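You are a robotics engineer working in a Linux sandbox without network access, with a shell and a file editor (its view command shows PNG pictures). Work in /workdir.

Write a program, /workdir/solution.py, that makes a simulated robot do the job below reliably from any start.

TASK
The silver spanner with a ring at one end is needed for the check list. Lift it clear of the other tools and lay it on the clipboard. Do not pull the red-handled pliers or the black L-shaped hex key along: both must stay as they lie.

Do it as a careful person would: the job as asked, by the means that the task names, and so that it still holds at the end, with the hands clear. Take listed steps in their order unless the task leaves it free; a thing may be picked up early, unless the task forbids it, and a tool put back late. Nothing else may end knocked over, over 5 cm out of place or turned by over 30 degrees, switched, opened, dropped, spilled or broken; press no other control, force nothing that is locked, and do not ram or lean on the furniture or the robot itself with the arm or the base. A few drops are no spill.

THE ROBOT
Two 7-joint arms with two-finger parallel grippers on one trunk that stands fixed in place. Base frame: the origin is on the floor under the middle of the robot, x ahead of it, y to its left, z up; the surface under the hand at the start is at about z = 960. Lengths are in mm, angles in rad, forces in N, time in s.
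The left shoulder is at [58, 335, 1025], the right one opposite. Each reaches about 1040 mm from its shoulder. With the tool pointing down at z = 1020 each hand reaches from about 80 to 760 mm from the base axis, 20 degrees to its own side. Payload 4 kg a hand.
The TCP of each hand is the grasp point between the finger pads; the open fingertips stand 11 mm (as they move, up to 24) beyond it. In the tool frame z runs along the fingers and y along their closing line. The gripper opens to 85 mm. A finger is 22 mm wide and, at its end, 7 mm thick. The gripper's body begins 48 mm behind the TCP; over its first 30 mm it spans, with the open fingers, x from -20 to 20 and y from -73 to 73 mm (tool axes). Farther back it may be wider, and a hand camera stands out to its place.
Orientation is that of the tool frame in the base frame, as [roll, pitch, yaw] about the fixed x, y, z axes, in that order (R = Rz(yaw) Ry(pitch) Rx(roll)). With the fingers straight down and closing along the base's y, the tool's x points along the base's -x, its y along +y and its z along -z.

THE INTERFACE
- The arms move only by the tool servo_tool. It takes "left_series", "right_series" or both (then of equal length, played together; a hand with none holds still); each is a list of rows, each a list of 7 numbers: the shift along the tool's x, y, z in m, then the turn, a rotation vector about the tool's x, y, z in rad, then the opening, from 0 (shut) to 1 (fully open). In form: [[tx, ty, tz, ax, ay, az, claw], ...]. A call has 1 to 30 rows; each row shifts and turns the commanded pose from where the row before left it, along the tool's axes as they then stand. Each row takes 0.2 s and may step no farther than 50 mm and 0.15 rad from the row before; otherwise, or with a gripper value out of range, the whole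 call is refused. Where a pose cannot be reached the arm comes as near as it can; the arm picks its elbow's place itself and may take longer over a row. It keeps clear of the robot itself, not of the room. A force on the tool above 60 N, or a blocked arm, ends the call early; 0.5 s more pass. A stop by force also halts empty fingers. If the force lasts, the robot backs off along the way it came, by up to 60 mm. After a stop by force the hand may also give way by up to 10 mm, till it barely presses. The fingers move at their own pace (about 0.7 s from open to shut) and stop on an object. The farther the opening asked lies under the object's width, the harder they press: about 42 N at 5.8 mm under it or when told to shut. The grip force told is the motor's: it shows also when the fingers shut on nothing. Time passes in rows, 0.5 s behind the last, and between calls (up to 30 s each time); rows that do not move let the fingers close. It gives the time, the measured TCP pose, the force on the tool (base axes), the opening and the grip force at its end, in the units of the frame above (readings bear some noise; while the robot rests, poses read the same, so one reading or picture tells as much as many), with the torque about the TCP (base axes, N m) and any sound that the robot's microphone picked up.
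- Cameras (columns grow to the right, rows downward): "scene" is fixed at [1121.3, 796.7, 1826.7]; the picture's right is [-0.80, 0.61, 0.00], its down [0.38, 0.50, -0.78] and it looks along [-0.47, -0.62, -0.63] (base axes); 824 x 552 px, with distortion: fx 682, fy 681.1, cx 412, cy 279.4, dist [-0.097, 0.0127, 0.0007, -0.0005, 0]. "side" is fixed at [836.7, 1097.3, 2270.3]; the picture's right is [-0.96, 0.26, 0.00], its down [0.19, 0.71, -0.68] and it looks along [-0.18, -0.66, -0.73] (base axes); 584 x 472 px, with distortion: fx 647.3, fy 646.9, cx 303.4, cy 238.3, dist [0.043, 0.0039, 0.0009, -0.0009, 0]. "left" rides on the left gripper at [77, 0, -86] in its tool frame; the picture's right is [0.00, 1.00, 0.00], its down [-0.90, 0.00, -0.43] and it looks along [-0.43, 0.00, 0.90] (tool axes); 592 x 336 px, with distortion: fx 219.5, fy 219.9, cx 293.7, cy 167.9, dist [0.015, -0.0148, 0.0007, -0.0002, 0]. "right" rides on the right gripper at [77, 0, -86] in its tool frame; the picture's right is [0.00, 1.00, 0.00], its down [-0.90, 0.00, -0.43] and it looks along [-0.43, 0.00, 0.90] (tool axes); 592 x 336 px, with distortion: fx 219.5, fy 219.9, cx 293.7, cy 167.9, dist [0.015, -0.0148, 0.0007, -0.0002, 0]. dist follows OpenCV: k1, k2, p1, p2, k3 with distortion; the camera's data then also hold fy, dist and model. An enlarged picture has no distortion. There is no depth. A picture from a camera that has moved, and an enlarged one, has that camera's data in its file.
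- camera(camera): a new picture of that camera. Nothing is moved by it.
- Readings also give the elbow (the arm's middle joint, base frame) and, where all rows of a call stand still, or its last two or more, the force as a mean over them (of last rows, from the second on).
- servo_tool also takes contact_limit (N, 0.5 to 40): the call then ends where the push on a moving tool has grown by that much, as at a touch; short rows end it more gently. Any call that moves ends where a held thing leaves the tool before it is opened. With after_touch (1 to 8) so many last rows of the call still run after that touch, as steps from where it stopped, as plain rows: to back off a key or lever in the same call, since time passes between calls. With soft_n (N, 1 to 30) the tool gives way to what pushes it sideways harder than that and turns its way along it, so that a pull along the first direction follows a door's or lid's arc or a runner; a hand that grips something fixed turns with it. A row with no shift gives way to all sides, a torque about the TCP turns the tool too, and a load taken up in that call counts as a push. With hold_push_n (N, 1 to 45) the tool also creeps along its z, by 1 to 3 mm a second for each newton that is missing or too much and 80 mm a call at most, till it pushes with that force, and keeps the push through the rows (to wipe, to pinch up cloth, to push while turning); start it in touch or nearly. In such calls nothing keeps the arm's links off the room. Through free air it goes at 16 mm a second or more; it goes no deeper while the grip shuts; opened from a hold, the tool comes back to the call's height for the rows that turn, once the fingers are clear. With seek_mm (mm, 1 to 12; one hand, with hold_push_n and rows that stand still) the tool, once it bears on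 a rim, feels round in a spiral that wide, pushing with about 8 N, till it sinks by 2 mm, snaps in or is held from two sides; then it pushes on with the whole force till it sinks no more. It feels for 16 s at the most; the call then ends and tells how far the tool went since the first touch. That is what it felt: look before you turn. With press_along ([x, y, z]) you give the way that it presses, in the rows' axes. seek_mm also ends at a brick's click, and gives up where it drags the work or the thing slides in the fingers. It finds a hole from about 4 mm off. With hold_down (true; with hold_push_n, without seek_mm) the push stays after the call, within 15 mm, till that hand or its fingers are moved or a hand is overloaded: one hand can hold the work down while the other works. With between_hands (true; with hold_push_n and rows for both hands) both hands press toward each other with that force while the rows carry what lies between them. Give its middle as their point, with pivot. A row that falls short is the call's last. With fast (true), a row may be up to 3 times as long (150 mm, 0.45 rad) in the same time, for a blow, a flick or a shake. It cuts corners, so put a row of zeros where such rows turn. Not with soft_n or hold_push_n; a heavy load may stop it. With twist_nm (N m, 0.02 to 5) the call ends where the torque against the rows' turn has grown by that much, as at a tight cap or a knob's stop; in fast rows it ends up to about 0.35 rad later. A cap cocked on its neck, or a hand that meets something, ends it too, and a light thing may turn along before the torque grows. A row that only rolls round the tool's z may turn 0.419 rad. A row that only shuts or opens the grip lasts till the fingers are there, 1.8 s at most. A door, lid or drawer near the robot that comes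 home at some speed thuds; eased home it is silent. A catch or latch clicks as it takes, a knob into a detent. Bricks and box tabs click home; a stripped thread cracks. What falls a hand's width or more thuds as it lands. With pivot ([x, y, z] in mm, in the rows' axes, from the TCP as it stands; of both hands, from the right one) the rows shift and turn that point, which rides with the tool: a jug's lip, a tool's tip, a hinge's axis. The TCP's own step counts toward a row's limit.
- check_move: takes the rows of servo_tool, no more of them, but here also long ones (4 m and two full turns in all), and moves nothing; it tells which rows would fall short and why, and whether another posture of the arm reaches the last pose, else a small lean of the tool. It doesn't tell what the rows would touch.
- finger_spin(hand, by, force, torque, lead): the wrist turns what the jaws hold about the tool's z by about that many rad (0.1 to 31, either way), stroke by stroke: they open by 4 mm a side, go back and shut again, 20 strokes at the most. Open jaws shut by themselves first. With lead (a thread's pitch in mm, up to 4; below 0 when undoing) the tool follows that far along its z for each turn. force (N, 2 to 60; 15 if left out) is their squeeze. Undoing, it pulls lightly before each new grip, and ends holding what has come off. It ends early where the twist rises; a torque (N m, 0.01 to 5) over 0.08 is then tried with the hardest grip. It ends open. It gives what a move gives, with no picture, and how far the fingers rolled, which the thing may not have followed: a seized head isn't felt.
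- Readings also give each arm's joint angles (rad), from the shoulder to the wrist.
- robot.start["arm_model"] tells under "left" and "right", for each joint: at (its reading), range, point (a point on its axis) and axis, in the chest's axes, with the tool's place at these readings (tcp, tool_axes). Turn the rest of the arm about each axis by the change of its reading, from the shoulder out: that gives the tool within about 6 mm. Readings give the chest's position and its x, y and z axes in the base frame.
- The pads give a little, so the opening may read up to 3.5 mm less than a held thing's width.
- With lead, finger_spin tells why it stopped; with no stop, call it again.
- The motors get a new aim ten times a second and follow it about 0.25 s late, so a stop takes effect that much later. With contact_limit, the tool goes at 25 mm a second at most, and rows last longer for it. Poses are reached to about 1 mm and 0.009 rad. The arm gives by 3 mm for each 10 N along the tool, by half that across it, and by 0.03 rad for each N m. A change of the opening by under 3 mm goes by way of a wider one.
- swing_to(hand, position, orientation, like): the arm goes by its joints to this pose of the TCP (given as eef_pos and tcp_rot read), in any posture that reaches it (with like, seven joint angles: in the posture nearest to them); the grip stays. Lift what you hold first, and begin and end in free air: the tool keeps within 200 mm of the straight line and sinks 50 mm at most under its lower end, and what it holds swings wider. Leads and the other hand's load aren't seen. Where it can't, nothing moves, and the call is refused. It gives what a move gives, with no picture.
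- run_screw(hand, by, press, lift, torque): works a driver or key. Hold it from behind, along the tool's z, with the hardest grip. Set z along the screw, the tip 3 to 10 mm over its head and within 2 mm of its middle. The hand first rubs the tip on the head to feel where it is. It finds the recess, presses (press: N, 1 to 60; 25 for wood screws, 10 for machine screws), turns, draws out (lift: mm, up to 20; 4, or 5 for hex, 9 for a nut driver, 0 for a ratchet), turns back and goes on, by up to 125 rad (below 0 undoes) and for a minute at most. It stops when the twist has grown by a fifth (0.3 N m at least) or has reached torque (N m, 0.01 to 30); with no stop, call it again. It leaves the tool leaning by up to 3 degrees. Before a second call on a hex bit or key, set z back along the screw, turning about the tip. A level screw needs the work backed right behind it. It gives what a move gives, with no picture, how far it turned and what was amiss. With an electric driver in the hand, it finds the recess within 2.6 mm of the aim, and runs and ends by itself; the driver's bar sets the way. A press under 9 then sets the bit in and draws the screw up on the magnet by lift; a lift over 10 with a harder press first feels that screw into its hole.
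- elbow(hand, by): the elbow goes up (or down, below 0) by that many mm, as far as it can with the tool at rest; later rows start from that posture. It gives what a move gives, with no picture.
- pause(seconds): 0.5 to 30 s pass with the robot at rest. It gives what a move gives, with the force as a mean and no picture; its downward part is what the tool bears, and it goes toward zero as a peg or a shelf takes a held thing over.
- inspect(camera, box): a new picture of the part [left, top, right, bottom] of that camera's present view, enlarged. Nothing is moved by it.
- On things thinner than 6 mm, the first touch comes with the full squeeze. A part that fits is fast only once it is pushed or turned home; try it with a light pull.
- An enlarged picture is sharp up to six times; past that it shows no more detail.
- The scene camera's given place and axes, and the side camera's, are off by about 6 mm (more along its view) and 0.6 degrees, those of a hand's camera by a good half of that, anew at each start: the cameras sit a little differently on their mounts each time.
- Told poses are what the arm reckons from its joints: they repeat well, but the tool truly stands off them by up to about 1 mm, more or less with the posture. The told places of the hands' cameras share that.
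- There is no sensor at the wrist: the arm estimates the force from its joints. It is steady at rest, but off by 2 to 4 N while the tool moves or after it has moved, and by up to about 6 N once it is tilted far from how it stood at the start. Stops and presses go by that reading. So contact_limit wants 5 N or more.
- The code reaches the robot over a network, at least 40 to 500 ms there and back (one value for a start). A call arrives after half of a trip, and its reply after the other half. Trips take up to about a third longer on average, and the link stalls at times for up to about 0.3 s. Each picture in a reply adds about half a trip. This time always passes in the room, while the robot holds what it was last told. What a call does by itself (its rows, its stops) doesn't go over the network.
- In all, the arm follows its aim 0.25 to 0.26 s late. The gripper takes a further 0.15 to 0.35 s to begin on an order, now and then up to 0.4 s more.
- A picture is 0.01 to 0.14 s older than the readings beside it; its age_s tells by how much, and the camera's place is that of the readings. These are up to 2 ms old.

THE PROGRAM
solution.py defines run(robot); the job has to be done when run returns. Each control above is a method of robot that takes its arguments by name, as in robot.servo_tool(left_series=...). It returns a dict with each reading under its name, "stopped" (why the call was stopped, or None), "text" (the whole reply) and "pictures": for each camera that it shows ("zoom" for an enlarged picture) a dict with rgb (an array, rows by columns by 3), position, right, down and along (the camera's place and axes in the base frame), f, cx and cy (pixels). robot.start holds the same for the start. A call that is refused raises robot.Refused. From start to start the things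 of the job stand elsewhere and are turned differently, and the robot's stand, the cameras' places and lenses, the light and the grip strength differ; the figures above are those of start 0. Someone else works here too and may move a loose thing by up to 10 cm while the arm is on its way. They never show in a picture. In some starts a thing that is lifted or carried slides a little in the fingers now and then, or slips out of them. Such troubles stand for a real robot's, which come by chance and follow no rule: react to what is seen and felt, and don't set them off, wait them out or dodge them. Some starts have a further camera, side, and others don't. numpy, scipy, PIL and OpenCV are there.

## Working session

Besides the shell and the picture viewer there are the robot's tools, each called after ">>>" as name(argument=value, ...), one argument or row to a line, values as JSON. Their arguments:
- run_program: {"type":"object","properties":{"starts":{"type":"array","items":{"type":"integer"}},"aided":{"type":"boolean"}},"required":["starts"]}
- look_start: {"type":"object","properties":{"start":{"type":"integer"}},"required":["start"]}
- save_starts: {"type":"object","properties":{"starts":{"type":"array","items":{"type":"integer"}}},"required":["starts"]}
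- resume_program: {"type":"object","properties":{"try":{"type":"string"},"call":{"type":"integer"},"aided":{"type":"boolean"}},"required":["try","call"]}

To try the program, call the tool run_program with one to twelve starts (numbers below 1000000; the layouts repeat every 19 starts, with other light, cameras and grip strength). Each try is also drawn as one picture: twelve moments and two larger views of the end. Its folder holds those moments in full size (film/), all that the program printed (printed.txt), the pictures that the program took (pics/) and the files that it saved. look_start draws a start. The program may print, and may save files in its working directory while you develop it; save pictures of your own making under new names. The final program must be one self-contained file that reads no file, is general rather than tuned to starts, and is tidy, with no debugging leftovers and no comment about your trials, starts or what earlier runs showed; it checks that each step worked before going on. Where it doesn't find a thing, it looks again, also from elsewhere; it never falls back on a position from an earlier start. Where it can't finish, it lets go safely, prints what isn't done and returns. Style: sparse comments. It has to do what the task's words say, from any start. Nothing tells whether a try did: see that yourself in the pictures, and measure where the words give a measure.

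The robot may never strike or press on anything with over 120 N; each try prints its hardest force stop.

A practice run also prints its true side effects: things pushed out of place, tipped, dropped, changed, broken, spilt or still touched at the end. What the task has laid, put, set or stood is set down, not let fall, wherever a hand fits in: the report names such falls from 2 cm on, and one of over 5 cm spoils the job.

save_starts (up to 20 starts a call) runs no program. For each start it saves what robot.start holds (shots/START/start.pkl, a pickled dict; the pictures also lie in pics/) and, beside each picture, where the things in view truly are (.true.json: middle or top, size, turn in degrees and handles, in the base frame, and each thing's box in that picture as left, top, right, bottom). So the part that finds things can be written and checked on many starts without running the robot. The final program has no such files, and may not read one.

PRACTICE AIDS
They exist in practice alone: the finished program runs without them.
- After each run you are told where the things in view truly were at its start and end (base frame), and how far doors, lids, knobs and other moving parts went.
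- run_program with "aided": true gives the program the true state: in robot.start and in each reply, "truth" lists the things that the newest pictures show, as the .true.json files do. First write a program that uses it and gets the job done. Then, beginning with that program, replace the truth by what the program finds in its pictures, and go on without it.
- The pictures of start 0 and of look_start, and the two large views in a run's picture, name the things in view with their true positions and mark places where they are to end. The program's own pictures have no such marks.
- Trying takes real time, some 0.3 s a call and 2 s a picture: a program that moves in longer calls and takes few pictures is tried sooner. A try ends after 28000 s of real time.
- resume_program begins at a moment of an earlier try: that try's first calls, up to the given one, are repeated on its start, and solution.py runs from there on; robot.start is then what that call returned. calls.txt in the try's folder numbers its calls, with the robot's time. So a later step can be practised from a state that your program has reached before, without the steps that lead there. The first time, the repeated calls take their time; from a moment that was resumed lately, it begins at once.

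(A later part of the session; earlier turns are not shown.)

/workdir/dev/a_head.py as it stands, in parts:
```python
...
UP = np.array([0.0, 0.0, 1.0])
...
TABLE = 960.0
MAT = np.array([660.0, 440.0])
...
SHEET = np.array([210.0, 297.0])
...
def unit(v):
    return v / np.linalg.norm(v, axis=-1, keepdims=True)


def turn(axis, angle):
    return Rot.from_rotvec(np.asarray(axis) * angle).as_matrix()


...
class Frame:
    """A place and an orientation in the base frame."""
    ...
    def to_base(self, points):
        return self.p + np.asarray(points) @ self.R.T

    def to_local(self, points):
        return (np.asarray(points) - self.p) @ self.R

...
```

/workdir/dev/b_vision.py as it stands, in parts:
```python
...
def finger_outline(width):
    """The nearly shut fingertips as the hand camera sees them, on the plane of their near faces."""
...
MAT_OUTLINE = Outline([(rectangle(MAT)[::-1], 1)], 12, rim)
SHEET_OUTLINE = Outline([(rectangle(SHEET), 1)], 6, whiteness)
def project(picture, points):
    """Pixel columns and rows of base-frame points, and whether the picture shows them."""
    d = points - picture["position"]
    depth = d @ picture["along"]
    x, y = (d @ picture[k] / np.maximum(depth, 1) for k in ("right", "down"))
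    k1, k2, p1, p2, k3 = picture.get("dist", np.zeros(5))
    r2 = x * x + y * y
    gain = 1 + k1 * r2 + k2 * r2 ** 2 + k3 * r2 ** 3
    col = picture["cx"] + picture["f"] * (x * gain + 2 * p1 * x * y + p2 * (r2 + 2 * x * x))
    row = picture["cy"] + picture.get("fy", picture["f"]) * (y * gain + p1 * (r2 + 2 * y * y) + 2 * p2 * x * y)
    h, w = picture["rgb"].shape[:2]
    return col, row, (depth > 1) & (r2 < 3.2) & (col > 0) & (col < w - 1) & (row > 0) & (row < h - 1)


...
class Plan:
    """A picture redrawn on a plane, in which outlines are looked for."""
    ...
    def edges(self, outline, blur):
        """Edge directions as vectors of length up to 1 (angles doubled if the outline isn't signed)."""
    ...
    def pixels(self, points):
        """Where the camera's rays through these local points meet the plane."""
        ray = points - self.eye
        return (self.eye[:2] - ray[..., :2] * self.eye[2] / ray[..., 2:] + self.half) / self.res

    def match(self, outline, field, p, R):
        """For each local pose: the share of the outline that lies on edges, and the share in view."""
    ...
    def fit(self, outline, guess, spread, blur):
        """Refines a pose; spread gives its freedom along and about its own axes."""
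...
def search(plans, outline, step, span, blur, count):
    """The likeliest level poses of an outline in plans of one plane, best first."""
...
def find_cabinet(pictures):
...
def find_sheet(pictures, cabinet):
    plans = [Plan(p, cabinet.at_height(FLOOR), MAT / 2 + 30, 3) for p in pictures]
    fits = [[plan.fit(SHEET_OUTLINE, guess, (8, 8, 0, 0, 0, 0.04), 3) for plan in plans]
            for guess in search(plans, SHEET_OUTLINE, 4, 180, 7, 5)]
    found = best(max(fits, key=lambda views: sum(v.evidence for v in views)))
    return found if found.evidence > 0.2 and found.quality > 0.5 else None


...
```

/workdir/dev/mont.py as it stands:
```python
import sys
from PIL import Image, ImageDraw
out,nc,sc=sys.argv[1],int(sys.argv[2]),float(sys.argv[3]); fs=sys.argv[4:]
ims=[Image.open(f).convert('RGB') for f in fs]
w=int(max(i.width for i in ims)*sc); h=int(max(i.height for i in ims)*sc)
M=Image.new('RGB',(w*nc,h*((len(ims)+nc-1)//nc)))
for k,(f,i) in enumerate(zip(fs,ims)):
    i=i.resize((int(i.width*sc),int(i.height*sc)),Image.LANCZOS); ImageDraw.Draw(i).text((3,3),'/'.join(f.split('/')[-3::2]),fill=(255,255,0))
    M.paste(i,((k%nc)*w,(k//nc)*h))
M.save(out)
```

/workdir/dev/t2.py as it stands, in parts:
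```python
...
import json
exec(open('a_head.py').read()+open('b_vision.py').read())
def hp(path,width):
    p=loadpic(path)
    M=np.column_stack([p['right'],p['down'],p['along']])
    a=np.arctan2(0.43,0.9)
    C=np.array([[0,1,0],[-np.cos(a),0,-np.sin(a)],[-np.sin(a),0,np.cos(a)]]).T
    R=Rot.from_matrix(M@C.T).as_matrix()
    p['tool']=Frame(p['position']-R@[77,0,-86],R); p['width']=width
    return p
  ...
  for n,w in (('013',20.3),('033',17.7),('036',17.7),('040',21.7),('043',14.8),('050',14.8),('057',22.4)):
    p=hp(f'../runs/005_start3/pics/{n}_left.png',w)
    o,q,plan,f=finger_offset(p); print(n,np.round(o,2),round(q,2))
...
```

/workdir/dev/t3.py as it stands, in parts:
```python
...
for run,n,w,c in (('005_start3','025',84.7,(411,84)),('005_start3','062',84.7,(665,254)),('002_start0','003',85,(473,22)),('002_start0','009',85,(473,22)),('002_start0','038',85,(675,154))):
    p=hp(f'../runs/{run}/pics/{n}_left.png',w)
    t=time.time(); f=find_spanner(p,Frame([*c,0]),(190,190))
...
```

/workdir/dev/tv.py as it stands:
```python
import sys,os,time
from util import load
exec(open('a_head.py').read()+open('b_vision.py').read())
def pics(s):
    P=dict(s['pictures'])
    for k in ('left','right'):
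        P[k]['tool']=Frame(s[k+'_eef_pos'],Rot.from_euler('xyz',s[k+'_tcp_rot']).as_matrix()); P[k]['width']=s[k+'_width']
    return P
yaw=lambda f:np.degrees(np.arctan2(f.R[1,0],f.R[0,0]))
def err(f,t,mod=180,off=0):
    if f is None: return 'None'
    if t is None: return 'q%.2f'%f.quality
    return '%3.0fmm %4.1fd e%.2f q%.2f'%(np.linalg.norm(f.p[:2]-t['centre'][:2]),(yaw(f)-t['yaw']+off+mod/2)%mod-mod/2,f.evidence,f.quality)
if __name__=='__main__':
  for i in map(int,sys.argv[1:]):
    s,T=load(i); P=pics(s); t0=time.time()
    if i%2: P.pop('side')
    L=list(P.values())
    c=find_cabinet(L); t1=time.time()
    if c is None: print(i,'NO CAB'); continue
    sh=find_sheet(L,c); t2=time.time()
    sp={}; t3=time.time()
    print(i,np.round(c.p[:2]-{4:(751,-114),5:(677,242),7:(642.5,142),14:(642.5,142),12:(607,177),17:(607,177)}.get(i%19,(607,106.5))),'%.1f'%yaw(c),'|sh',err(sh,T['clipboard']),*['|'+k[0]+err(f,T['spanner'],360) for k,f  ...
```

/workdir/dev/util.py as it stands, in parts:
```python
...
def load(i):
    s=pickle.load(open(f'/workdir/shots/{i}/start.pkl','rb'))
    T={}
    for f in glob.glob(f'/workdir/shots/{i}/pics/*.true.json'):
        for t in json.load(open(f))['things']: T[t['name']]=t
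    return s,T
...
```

>>> run_program(
  starts=[3,10],
)

```text
start 3: the program ran to its end; ended at 86 s after 45 calls; force stops 0; side effects: none; picture: runs/008_start3/film.png
truly, at the start (base frame, mm): spanner middle [411.0, 84.0, 968.0], turned -135.0 degrees; clipboard middle [665.0, 254.0, 969.0], turned 135.0 degrees; pliers middle [436.0, 57.0, 972.0], turned -135.0 degrees; hex key middle [379.0, 116.0, 966.0], turned -135.0 degrees; blue carry tray middle [411.0, 84.0, 972.0], turned -135.0 degrees; green parts bin middle [575.0, -94.0, 1413.0], turned -135.0 degrees; top tool cabinet drawer middle [531.0, 176.0, 872.0], slid to 0.0 (shut 0.0, open 375.0); blue barrel cap middle [734.0, 25.0, 1369.0], turned 135.0 degrees; black parts bin middle [730.0, 62.0, 1413.0], turned -135.0 degrees; second tool cabinet drawer middle [531.0, 176.0, 779.0], slid to 0.0 (shut 0.0, open 375.0)
truly, at the end (base frame, mm): spanner middle [671.0, 261.0, 968.0], turned -134.0 degrees; clipboard middle [665.0, 254.0, 969.0], turned 135.0 degrees; pliers middle [436.0, 57.0, 972.0], turned -135.0 degrees; hex key middle [379.0, 116.0, 966.0], turned -135.0 degrees; blue carry tray middle [411.0, 84.0, 972.0], turned -135.0 degrees; top tool cabinet drawer middle [531.0, 176.0, 872.0], slid to 0.0 (shut 0.0, open 375.0); second tool cabinet drawer middle [531.0, 176.0, 779.0], slid to 0.0 (shut 0.0, open 375.0); green parts bin middle [575.0, -94.0, 1413.0], turned -135.0 degrees
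truly, parts that move: top tool cabinet drawer slides from 0 (shut) to 375 (open) mm: 0 at the start, 0 to 0 on the way, 0 at the end; second tool cabinet drawer slides from 0 (shut) to 375 (open) mm: 0 at the start, 0 to 0 on the way, 0 at the end; third tool cabinet drawer slides from 0 (shut) to 375 (open) mm: 0 at the start, 0 to 0 on the way, 0 at the end; fourth tool cabinet drawer slides from 0 (shut) to 375 (open) mm: 0 at the start, 0 to 0 on the way, 0 at the end
cabinet (605.3 105.5 960.0 y44.5 p0.00) (596.3 105.1 965.0 y44.9 p0.00 e0.16 q0.56 s0.45)
sheet (666.9 258.0 963.5 y134.9 p0.00 e0.58 q0.82 s0.93)
guess (407.5 85.5 969.3 y-135.6 p-0.01 e0.46 q0.66 s1.00)
look (409.5 84.2 968.1 y-135.7 p0.03 e0.52 q0.72 s1.00)
plan 0 -1 0 0
camera 0.8762609792692164 place 30.0
refit (408.6 82.4 965.9 y-135.8 p0.04 e0.53 q0.80 s0.89)
refit (408.1 82.2 965.6 y-135.6 p0.04 e0.42 q0.81 s0.69)
touch True 0.5 -0.69 0.5 0 -0 -0
width 15.2
held 15.2 (407.1 81.3 1004.8 y-135.5 p0.04 e0.27 q0.81 s0.44) (407.8 81.9 1002.8 y-135.5 p0.07 e0.27 q0.80 s0.45)
lay 646.51 237.87 978.15 0.78 0 0.04
held 15.2 (667.3 258.2 1008.4 y-135.7 p-0.00 e0.25 q0.83 s0.40) (669.6 260.4 1007.7 y-135.6 p0.04 e0.25 q0.82 s0.41)
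sheet (667.7 249.5 963.5 y134.5 p0.00 e0.52 q0.74 s0.96)
down True 0.35 0.11 -1.84 0.01 0 -0 15.2
guess (668.2 259.2 967.1 y-135.1 p-0.00)
look (671.1 259.0 970.6 y-133.6 p0.01 e0.36 q0.56 s1.00)
check (670.7 257.3 963.5 y135.4 p0.00 e0.37 q0.85 s0.57)
The spanner lies on the clipboard.

start 10: the program ran to its end; ended at 202 s after 121 calls; force stops 0; side effects: none; picture: runs/008_start10/film.png
truly, at the start (base frame, mm): spanner middle [494.0, 1.0, 968.0], turned -135.0 degrees; clipboard middle [695.0, 209.0, 969.0], turned -164.0 degrees; pliers middle [520.0, -26.0, 972.0], turned -135.0 degrees; hex key middle [462.0, 33.0, 966.0], turned -135.0 degrees; blue carry tray middle [495.0, 1.0, 972.0], turned -135.0 degrees; green parts bin middle [575.0, -94.0, 1413.0], turned -135.0 degrees; top tool cabinet drawer middle [531.0, 176.0, 872.0], slid to 0.0 (shut 0.0, open 375.0); second tool cabinet drawer middle [531.0, 176.0, 779.0], slid to 0.0 (shut 0.0, open 375.0); black parts bin middle [730.0, 62.0, 1413.0], turned -135.0 degrees
truly, at the end (base frame, mm): spanner middle [495.0, -1.0, 968.0], turned -135.0 degrees; clipboard middle [695.0, 209.0, 969.0], turned -164.0 degrees; pliers middle [521.0, -28.0, 972.0], turned -135.0 degrees; hex key middle [463.0, 31.0, 966.0], turned -135.0 degrees; blue carry tray middle [496.0, -1.0, 972.0], turned -135.0 degrees; top tool cabinet drawer middle [531.0, 176.0, 872.0], slid to 0.0 (shut 0.0, open 375.0); second tool cabinet drawer middle [531.0, 176.0, 779.0], slid to 0.0 (shut 0.0, open 375.0); green parts bin middle [575.0, -94.0, 1413.0], turned -135.0 degrees
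truly, parts that move: top tool cabinet drawer slides from 0 (shut) to 375 (open) mm: 0 at the start, 0 to 0 on the way, 0 at the end; second tool cabinet drawer slides from 0 (shut) to 375 (open) mm: 0 at the start, 0 to 0 on the way, 0 at the end; third tool cabinet drawer slides from 0 (shut) to 375 (open) mm: 0 at the start, 0 to 0 on the way, 0 at the end; fourth tool cabinet drawer slides from 0 (shut) to 375 (open) mm: 0 at the start, 0 to 0 on the way, 0 at the end
fingers met something before they were round the spanner.
guess (494.9 -0.6 959.2 y-136.5 p0.02 e0.27 q0.69 s0.55)
look (495.3 0.1 961.4 y-135.8 p0.01 e0.55 q0.75 s1.00)
plan 1.9 1 0 0.52
refit (495.0 -1.0 958.1 y-135.9 p0.02 e0.27 q0.65 s0.60)
refit (494.4 -1.0 957.9 y-136.7 p0.03 e0.28 q0.68 s0.59)
touch True 0.31 0.01 9.64 0 -0 0
touch True 0.27 -0.04 9.54 0 0.01 -0
Trying again: the fingers met something before they were round the spanner.
guess (494.4 -1.0 957.9 y-136.7 p0.03 e0.28 q0.68 s0.59)
look (496.2 0.1 961.7 y-135.8 p0.01 e0.56 q0.76 s1.00)
plan 1.9 1 0 0.52
refit (495.1 -0.2 961.5 y-135.7 p0.02 e0.33 q0.70 s0.65)
refit (495.2 -0.9 958.1 y-136.7 p0.03 e0.30 q0.68 s0.62)
touch True -0.11 -0.95 10.71 0 0 -0
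touch True 0.11 -0.37 10.65 -0 0 0
Trying again: the fingers met something before they were round the spanner.
guess (495.2 -0.9 958.1 y-136.7 p0.03 e0.30 q0.68 s0.62)
look (496.1 -0.6 961.3 y-136.0 p0.00 e0.57 q0.77 s1.00)
plan 1.9 1 0 0.52
refit (495.3 -0.4 961.0 y-135.9 p0.01 e0.36 q0.70 s0.72)
refit (494.1 -0.8 958.5 y-136.0 p0.02 e0.32 q0.69 s0.67)
touch True -0.63 -0.32 9.71 -0 0 -0.01
touch True 0.49 0.46 9.54 -0 -0 0
Trying again: the fingers met something before they were round the spanner.
guess (494.1 -0.8 958.5 y-136.0 p0.02 e0.32 q0.69 s0.67)
look (496.2 -0.4 961.7 y-135.8 p0.01 e0.56 q0.76 s1.00)
plan 1.9 1 0 0.52
refit (495.5 -0.7 961.1 y-135.8 p0.01 e0.40 q0.73 s0.74)
refit (495.2 0.1 960.5 y-135.9 p0.03 e0.40 q0.72 s0.76)
touch True -0.01 -0.23 10.54 0 -0 -0
touch True 0.09 -0.15 10.44 -0 0 0
Trying again: the fingers met something before they were round the spanner.
guess (495.2 0.1 960.5 y-135.9 p0.03 e0.40 q0.72 s0.76)
look (496.4 -0.7 961.5 y-135.8 p0.00 e0.55 q0.75 s1.00)
plan 1.96 1 0 0.52
refit (495.6 -1.4 960.9 y-135.9 p0.01 e0.40 q0.73 s0.76)
refit (495.7 -0.0 961.0 y-135.8 p0.02 e0.45 q0.76 s0.80)
touch True -0.23 0.06 10.16 -0 0 0
touch True -0.29 0.11 10.06 -0 0.01 0
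Trying again: the fingers met something before they were round the spanner.
guess (495.7 -0.0 961.0 y-135.8 p0.02 e0.45 q0.76 s0.80)
look (496.6 -1.6 961.0 y-135.8 p-0.00 e0.58 q0.78 s1.00)
plan 1.96 1 0 0.52
refit (495.8 -2.1 960.2 y-136.2 p0.00 e0.39 q0.70 s0.78)
refit (495.8 -1.2 960.1 y-136.2 p0.01 e0.44 q0.74 s0.82)
touch True -0.33 -0.03 14.37 0 0.02 0
touch True 0.5 0.29 14.49 0 0 0.01
Trying again: the fingers met something before they were round the spanner.
Not done, the spanner isn't known to lie on the clipboard: too many attempts failed.
```

```bash
cd /workdir; head -22 runs/008_start10/printed.txt; ls runs/008_start10/pics | grep png | head -20 | tr '\n' ' '; python3 dev/mont.py /tmp/m.png 3 1.0 $(ls runs/008_start10/pics/*_left.png | sed -n 2,7p) $(ls runs/008_start3/pics/*_left.png | sed -n '2p;8p;9p')
```

```text
cabinet (605.2 109.7 960.0 y45.0 p0.00) (596.7 95.6 965.0 y45.1 p0.00 e0.10 q0.41 s0.48)
sheet (692.5 213.8 963.5 y-163.7 p0.00 e0.47 q0.84 s0.73)
guess (496.0 3.2 964.4 y-135.0 p-0.06 e0.59 q0.79 s1.00)
look (497.3 2.2 961.4 y-135.7 p-0.01 e0.60 q0.80 s1.00)
plan 2.21 1 0 0.52
camera -0.49735360331207923 place 26.0
refit (494.5 -0.1 961.6 y-135.8 p0.00 e0.26 q0.68 s0.54)
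refit (494.9 -0.6 959.2 y-136.5 p0.02 e0.27 q0.69 s0.55)
touch True 0.89 0.41 3.96 0 -0 0
touch True -0.81 0.41 3.86 0 -0 0
Trying again: the fingers met something before they were round the spanner.
guess (494.9 -0.6 959.2 y-136.5 p0.02 e0.27 q0.69 s0.55)
look (495.3 0.1 961.4 y-135.8 p0.01 e0.55 q0.75 s1.00)
plan 1.9 1 0 0.52
refit (495.0 -1.0 958.1 y-135.9 p0.02 e0.27 q0.65 s0.60)
refit (494.4 -1.0 957.9 y-136.7 p0.03 e0.28 q0.68 s0.59)
touch True 0.31 0.01 9.64 0 -0 0
touch True 0.27 -0.04 9.54 0 0.01 -0
Trying again: the fingers met something before they were round the spanner.
guess (494.4 -1.0 957.9 y-136.7 p0.03 e0.28 q0.68 s0.59)
look (496.2 0.1 961.7 y-135.8 p0.01 e0.56 q0.76 s1.00)
plan 1.9 1 0 0.52
000_left.png 000_right.png 000_scene.png 000_side.png 006_left.png 010_left.png 013_left.png 017_left.png 023_left.png 026_left.png 029_left.png 040_left.png 045_left.png 048_left.png 059_left.png 064_left.png 067_left.png 078_left.png 083_left.png 086_left.png 
```

View /tmp/m.png

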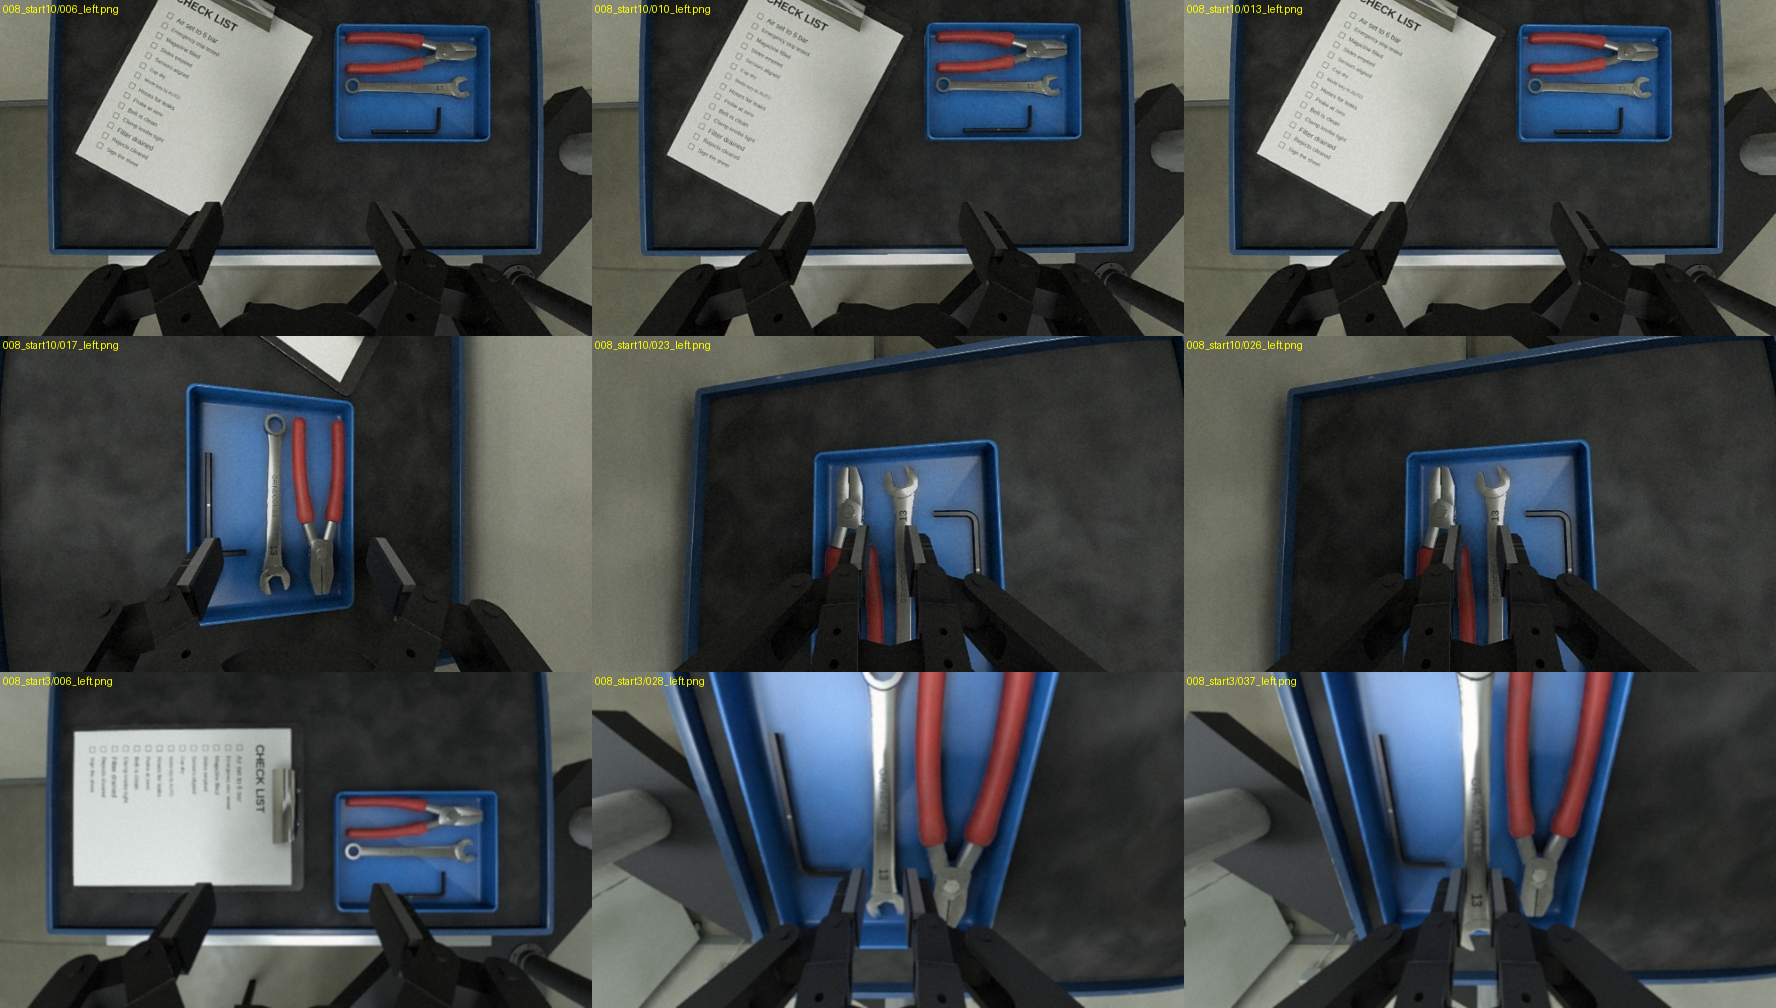

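View /workdir/runs/008_start10/film.png

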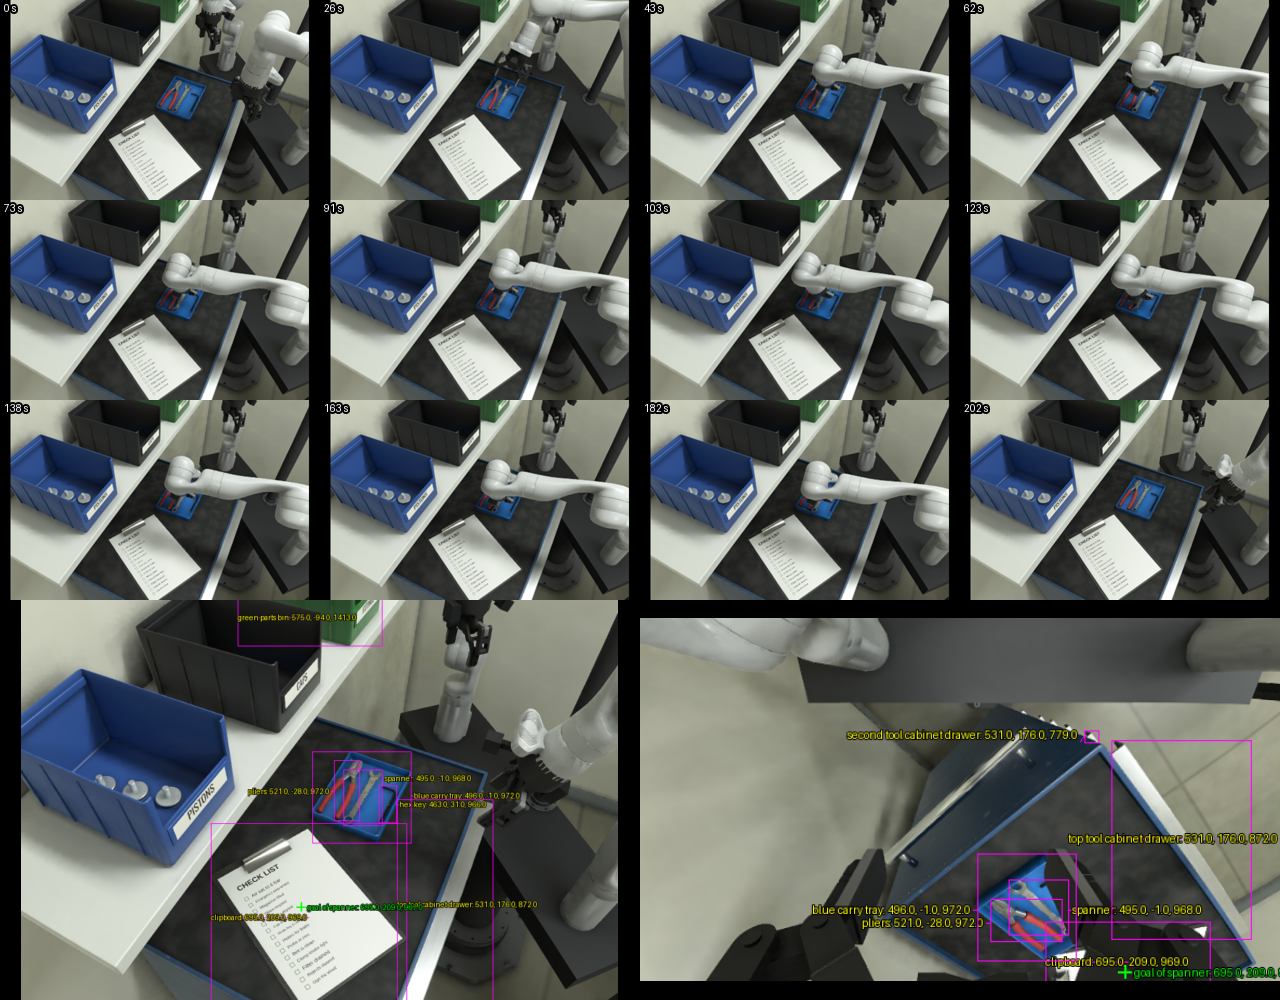

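```bash
cd /workdir/dev; cat > t5.py <<'E'
from t2 import *
exec(open('a_head.py').read()+open('b_vision.py').read())
np.set_printoptions(suppress=True,precision=2)
for run,n,w in (('005_start3','013',20.3),('005_start3','033',17.7),('008_start3','022',21.7),('008_start3','025',21.7),('008_start10','023',21.6),('008_start10','045',21.6),('008_start10','064',21.6)):
    try: p=hp(f'../runs/{run}/pics/{n}_left.png',w)
    except FileNotFoundError: continue
    face = p["tool"] @ Frame([11, 0, 0], np.roll(np.eye(3), 1, axis=0))
    plan = Plan(p, face, (36, 28), 0.25, mask_gripper=False)
    f = plan.fit(finger_outline(w), face, (3, 3, 0, 0, 0, 0), 0.7)
    ray=unit(f.p-p['position'])
    res=[]
    field=plan.edges(finger_outline(w),0.5)
    ds=np.arange(-12,13,1.)
    P=np.array([face.to_local(f.p+d*ray) for d in ds])
    sc=plan.match(finger_outline(w),field,P,np.array([np.eye(3)]*len(ds)))[0]
    print(run,n,face.to_local(f.p),round(f.quality,2),ds[sc.argmax()],sc.max().round(2))
ims=[]
for run in ('008_start3','008_start10'):
    p=hp(f'../runs/{run}/pics/006_left.png',85)
    top=Frame([607,106.5,TABLE+5],turn(UP,np.pi/4))
    plan=Plan(p,top,MAT/2+50,1)
    f=Plan(p,top,MAT/2+50,2).fit(MAT_OUTLINE,top,(10,10,8,0,0,0.02),2.5); print(f.p,f.evidence,f.quality)
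    sh=find_sheet([p],top); f2=Plan(p,sh,SHEET/2+30,1.5).fit(SHEET_OUTLINE,sh,(4,4,6,0,0,.02),1.5); print(sh.p,f2.p,f2.quality)
    im=np.clip(plan.rgb*2,0,255).astype(np.uint8)
    for xy in plan.pixels(top.to_local(f.to_base(MAT_OUTLINE.points))): cv2.circle(im,(int(xy[0]),int(xy[1])),1,(255,255,0),-1)
    for xy in plan.pixels(MAT_OUTLINE.points): cv2.circle(im,(int(xy[0]),int(xy[1])),1,(255,0,0),-1)
    ims.append(im)
cv2.imwrite('/tmp/m.png',np.hstack(ims)[...,::-1])
E
ls ../runs/008_start3/pics | grep png | tr '\n' ' '; python3 t5.py
```

```text
000_left.png 000_right.png 000_scene.png 000_side.png 006_left.png 010_left.png 013_left.png 017_left.png 022_left.png 024_left.png 028_left.png 037_left.png 041_left.png 042_scene.png 043_side.png 053_left.png 005_start3 013 [-0.9  -0.64  0.  ] 0.81 1.0 0.8
005_start3 033 [-1.1 -0.7 -0. ] 0.78 1.0 0.76
008_start3 022 [-1.1 -0.9 -0. ] 0.64 0.0 0.61
008_start10 023 [0.6  7.12 0.  ] 0.65 0.0 0.66
008_start10 045 [0.45 7.03 0.  ] 0.64 0.0 0.65
008_start10 064 [ 0.46  7.28 -0.  ] 0.65 0.0 0.64
[594.57 105.68 962.2 ] 0.1883499324882002 0.6189872036985836
[666.02 257.48 963.5 ] [663.74 257.62 966.89] 0.8308648032036632
[601.85 110.2  953.03] 0.19478392040299017 0.6123483120503335
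[691.79 214.52 963.5 ] [693.93 215.45 959.29] 0.8498932248780197
```

View /tmp/m.png

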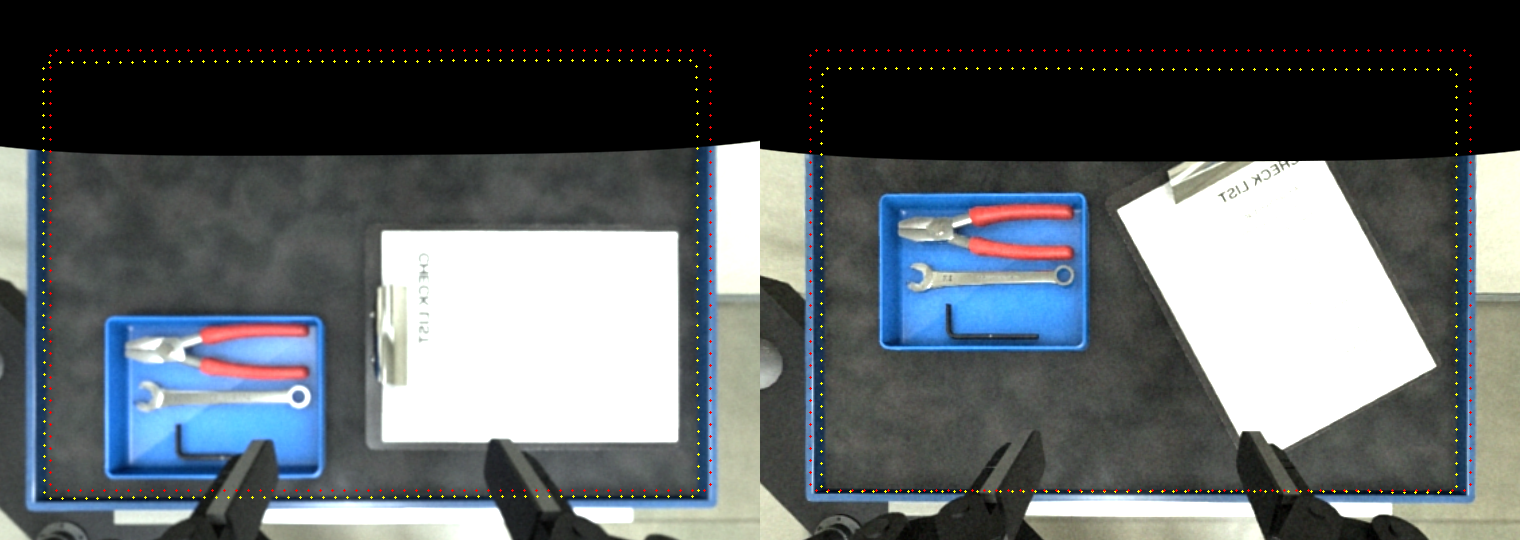

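```bash
cd /workdir/dev; cat > t6.py <<'E'
import sys
from tv import *
out=[]
for i in map(int,sys.argv[1:]):
    s,T=load(i); P=pics(s)
    c0=Frame([*{4:(751,-114),5:(677,242),7:(642.5,142),14:(642.5,142),12:(607,177),17:(607,177)}.get(i%19,(607,106.5)),960],turn(UP,np.radians(135 if i%19==4 else 45)))
    r=[]
    for L in (list(P.values()),[v for k,v in P.items() if k!='side']):
        c=find_cabinet(L)
        r+=[round(float(c0.to_local(c.to_base([x,0,0]))[1])) for x in (-200,200)]
    print(i,r,end='; ',flush=True)
E
(python3 t6.py $(seq 0 18) > /tmp/a & python3 t6.py $(seq 19 37) 42 > /tmp/b; wait; cat /tmp/a /tmp/b)
```

```text
0 [0, 0, 2, 2]; 1 [3, 0, 3, 1]; 2 [6, 8, 5, 8]; 3 [2, -1, 3, -2]; 4 [-2, 0, -3, -1]; 5 [1, 1, -2, -1]; 6 [3, -2, 3, -3]; 7 [5, 2, 5, 1]; 8 [7, 4, 8, 4]; 9 [11, 7, 11, 8]; 10 [3, 4, 3, 0]; 11 [4, 3, 5, 1]; 12 [9, 3, 9, 2]; 13 [7, 5, 8, 6]; 14 [5, 5, 4, 3]; 15 [2, 3, 3, 3]; 16 [0, 2, 4, 5]; 17 [7, 3, 7, 2]; 18 [4, 1, 5, 2]; 19 [5, 6, 5, 5]; 20 [4, 2, 5, 2]; 21 [4, 3, 5, 4]; 22 [5, 4, 4, 3]; 23 [5, 4, 4, 3]; 24 [6, 8, 7, 10]; 25 [5, 5, 6, 4]; 26 [-2, 0, -2, 0]; 27 [7, 5, 7, 4]; 28 [3, -3, -312, 88]; 29 [4, 5, 2, 3]; 30 [1, -2, 0, -2]; 31 [10, 0, 10, 1]; 32 [5, 4, 5, 3]; 33 [5, 5, 6, 6]; 34 [4, 2, 2, 0]; 35 [8, 9, 5, 3]; 36 [6, 1, 3, -1]; 37 [5, 2, 5, 1]; 42 [3, 2, 2, 1]; 
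```

```bash
cd /workdir/dev; cat > t7.py <<'E'
import sys
from tv import *
i=int(sys.argv[1])
s,T=load(i); P=pics(s); P.pop('side'); pictures=list(P.values())
area = Frame([500, 0, TABLE + 5])
plans = [Plan(p, area, (850, 1000), 5) for p in pictures]
for guess in search(plans, MAT_OUTLINE, 2, 180, 12, 8):
    views = [plan.fit(MAT_OUTLINE, guess, (15, 15, 0, 0, 0, 0.02), 5) for plan in plans]
    print(np.round(guess.p),round(yaw(guess)),[(round(v.evidence,2),round(v.seen,2)) for v in views])
print(list(P))
ims=[]
for pl in plans:
    e=pl.edges(MAT_OUTLINE,12); 
    ims.append(np.vstack([np.clip(pl.rgb*1.5,0,255),np.repeat(np.linalg.norm(e,axis=-1)[...,None],3,-1)*255]).astype(np.uint8))
cv2.imwrite('/tmp/m.png',np.hstack(ims)[...,::-1])
E
python3 t7.py 28; python3 mont.py /tmp/m2.png 3 0.7 ../shots/28/pics/000_{scene,left,right}.png
```

```text
[815. 295. 965.] 42 [(np.float64(0.04), np.float64(0.42)), (np.float64(0.1), np.float64(0.32)), (np.float64(0.13), np.float64(0.29))]
[615. 110. 965.] 44 [(np.float64(0.0), np.float64(0.67)), (np.float64(0.18), np.float64(0.53)), (np.float64(0.09), np.float64(0.27))]
[815. 155. 965.] 136 [(np.float64(0.07), np.float64(0.41)), (np.float64(0.1), np.float64(0.31)), (np.float64(0.12), np.float64(0.28))]
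[ 655. -100.  965.] 132 [(np.float64(-0.0), np.float64(0.83)), (np.float64(0.08), np.float64(0.39)), (np.float64(0.02), np.float64(0.17))]
[830. 230. 965.] 26 [(np.float64(-0.03), np.float64(0.45)), (np.float64(0.02), np.float64(0.31)), (np.float64(-0.01), np.float64(0.37))]
[650. 120. 965.] 60 [(np.float64(-0.05), np.float64(0.64)), (np.float64(-0.03), np.float64(0.48)), (np.float64(0.04), np.float64(0.25))]
[780. 105. 965.] 120 [(np.float64(-0.03), np.float64(0.47)), (np.float64(-0.0), np.float64(0.32)), (np.float64(-0.0), np.float64(0.39))]
[760.  80. 965.] 148 [(np.float64(-0.02), np.float64(0.46)), (np.float64(-0.02), np.float64(0.42)), (np.float64(-0.02), np.float64(0.44))]
['scene', 'right', 'left']
```

View /tmp/m.png

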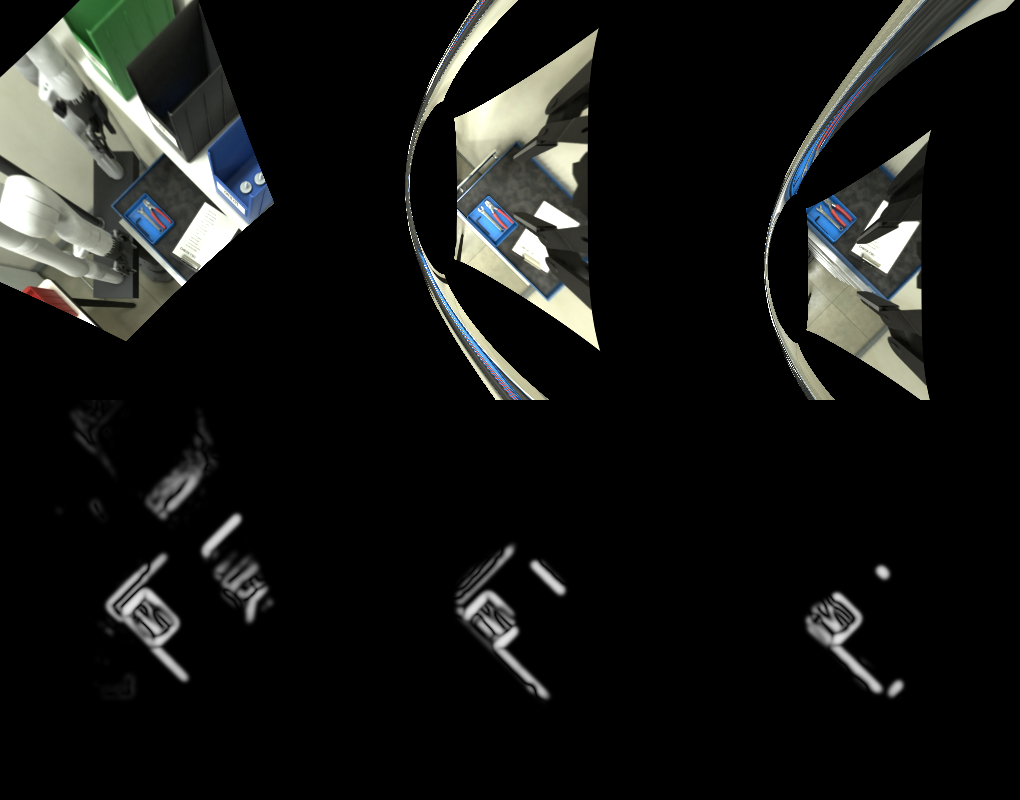

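View /tmp/m2.png

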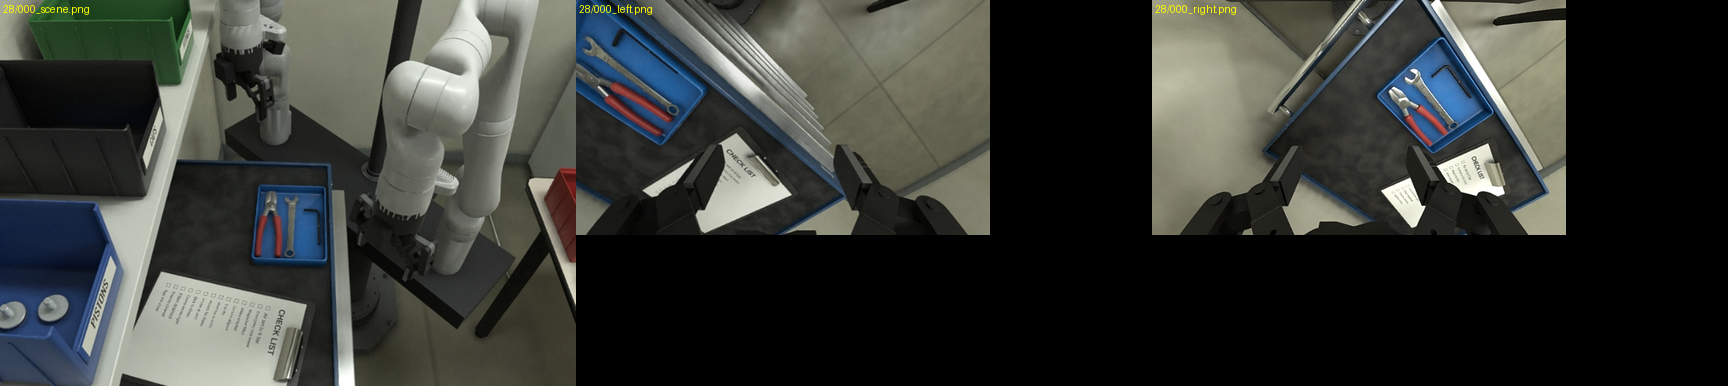

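>>> save_starts(
  starts=[38,39,40,41,43,44,45,46,47,48,49,50,51,52,53,54,55,56,61,80],
)

```text
shots/38: start.pkl, pics/000_scene.true.json, pics/000_right.true.json, pics/000_left.true.json, pics/000_side.true.json
shots/39: start.pkl, pics/000_scene.true.json, pics/000_right.true.json, pics/000_left.true.json, pics/000_side.true.json
shots/40: start.pkl, pics/000_scene.true.json, pics/000_right.true.json, pics/000_left.true.json, pics/000_side.true.json
shots/41: start.pkl, pics/000_scene.true.json, pics/000_right.true.json, pics/000_left.true.json, pics/000_side.true.json
shots/43: start.pkl, pics/000_scene.true.json, pics/000_right.true.json, pics/000_left.true.json, pics/000_side.true.json
shots/44: start.pkl, pics/000_scene.true.json, pics/000_right.true.json, pics/000_left.true.json, pics/000_side.true.json
shots/45: start.pkl, pics/000_scene.true.json, pics/000_right.true.json, pics/000_left.true.json, pics/000_side.true.json
shots/46: start.pkl, pics/000_scene.true.json, pics/000_right.true.json, pics/000_left.true.json, pics/000_side.true.json
shots/47: start.pkl, pics/000_scene.true.json, pics/000_right.true.json, pics/000_left.true.json, pics/000_side.true.json
shots/48: start.pkl, pics/000_scene.true.json, pics/000_right.true.json, pics/000_left.true.json, pics/000_side.true.json
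shots/49: start.pkl, pics/000_scene.true.json, pics/000_right.true.json, pics/000_left.true.json, pics/000_side.true.json
shots/50: start.pkl, pics/000_scene.true.json, pics/000_right.true.json, pics/000_left.true.json, pics/000_side.true.json
shots/51: start.pkl, pics/000_scene.true.json, pics/000_right.true.json, pics/000_left.true.json, pics/000_side.true.json
shots/52: start.pkl, pics/000_scene.true.json, pics/000_right.true.json, pics/000_left.true.json, pics/000_side.true.json
shots/53: start.pkl, pics/000_scene.true.json, pics/000_right.true.json, pics/000_left.true.json, pics/000_side.true.json
shots/54: start.pkl, pics/000_scene.true.json, pics/000_right.true.json, pics/000_left.true.json, pics/000_side.true.json
shots/55: start.pkl, pics/000_scene.true.json, pics/000_right.true.json, pics/000_left.true.json, pics/000_side.true.json
shots/56: start.pkl, pics/000_scene.true.json, pics/000_right.true.json, pics/000_left.true.json, pics/000_side.true.json
shots/61: start.pkl, pics/000_scene.true.json, pics/000_right.true.json, pics/000_left.true.json, pics/000_side.true.json
shots/80: start.pkl, pics/000_scene.true.json, pics/000_right.true.json, pics/000_left.true.json, pics/000_side.true.json
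```

```bash
cd /workdir/dev; cat > t8.py <<'E'
import sys
from tv import *
def darkness(plan):
    return np.clip((95-plan.rgb[...,:2].max(axis=-1))/30,0,1)*plan.seen
for i in map(int,sys.argv[1:]):
    s,T=load(i); P=pics(s); has='side' in P; P.pop('side',None); pictures=list(P.values())
    c0=Frame([*{4:(751,-114),5:(677,242),7:(642.5,142),14:(642.5,142),12:(607,177),17:(607,177)}.get(i%19,(607,106.5)),960],turn(UP,np.radians(135 if i%19==4 else 45)))
    area = Frame([500, 0, TABLE + 5])
    plans = [Plan(p, area, (850, 1000), 5) for p in pictures]
    good,bad=[],[]
    for guess in search(plans, MAT_OUTLINE, 2, 180, 12, 8):
        views = [plan.fit(MAT_OUTLINE, guess, (15, 15, 0, 0, 0, 0.02), 5) for plan in plans]
        e=sum(v.evidence for v in views)
        inside=(np.abs(guess.to_local(plans[0].grid)[...,:2])<MAT/2).all(axis=-1)
        d=sum(darkness(p)[inside].sum() for p in plans)/MAT.prod()*25
        (good if np.linalg.norm(guess.p-c0.p)<40 and abs(guess.R[:,0]@c0.R[:,0])>0.99 else bad).append((round(float(e+d),2),round(float(e),2),round(float(d),2)))
    print(i,has,max(good,default=None),max(bad),'MARGIN %.2f'%(max(good,default=[0])[0]-max(bad)[0]),flush=True)
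E
sleep 1; (python3 t8.py $(seq 0 28) > /tmp/a & python3 t8.py $(seq 29 56) 61 80 > /tmp/b; wait; cat /tmp/a /tmp/b | sort -k10 -n | awk 'NR<=14 || NR%8==0'; grep -c False /tmp/a /tmp/b)
```

```text
52 True (0.92, 0.21, 0.71) (1.05, 0.03, 1.02) MARGIN -0.13
43 True (1.17, 0.28, 0.89) (1.14, 0.2, 0.95) MARGIN 0.03
46 True (1.76, 0.56, 1.19) (1.68, 0.28, 1.39) MARGIN 0.08
47 True (1.39, 0.3, 1.09) (1.31, 0.02, 1.29) MARGIN 0.08
49 True (1.2, 0.32, 0.88) (1.12, 0.13, 0.99) MARGIN 0.08
45 True (1.76, 0.53, 1.24) (1.66, 0.26, 1.4) MARGIN 0.10
6 True (1.97, 0.63, 1.34) (1.87, 0.47, 1.41) MARGIN 0.10
28 True (1.37, 0.26, 1.11) (1.24, 0.1, 1.14) MARGIN 0.13
33 True (1.69, 0.44, 1.25) (1.56, 0.2, 1.36) MARGIN 0.13
56 True (1.72, 0.43, 1.29) (1.59, 0.19, 1.4) MARGIN 0.13
14 True (1.97, 0.65, 1.31) (1.82, 0.41, 1.41) MARGIN 0.15
7 True (1.87, 0.6, 1.27) (1.71, 0.33, 1.38) MARGIN 0.16
30 True (1.65, 0.51, 1.13) (1.44, 0.22, 1.22) MARGIN 0.21
48 True (1.46, 0.42, 1.03) (1.25, 0.19, 1.06) MARGIN 0.21
10 True (1.89, 0.54, 1.34) (1.66, 0.25, 1.42) MARGIN 0.23
19 True (1.89, 0.68, 1.22) (1.57, 0.31, 1.26) MARGIN 0.32
0 True (1.9, 0.62, 1.28) (1.52, 0.24, 1.28) MARGIN 0.38
20 True (2.19, 0.82, 1.37) (1.76, 0.42, 1.34) MARGIN 0.43
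12 True (1.59, 0.4, 1.19) (1.04, 0.38, 0.66) MARGIN 0.55
37 True (2.05, 0.69, 1.36) (1.41, 0.14, 1.28) MARGIN 0.64
/tmp/a:0
/tmp/b:0
```

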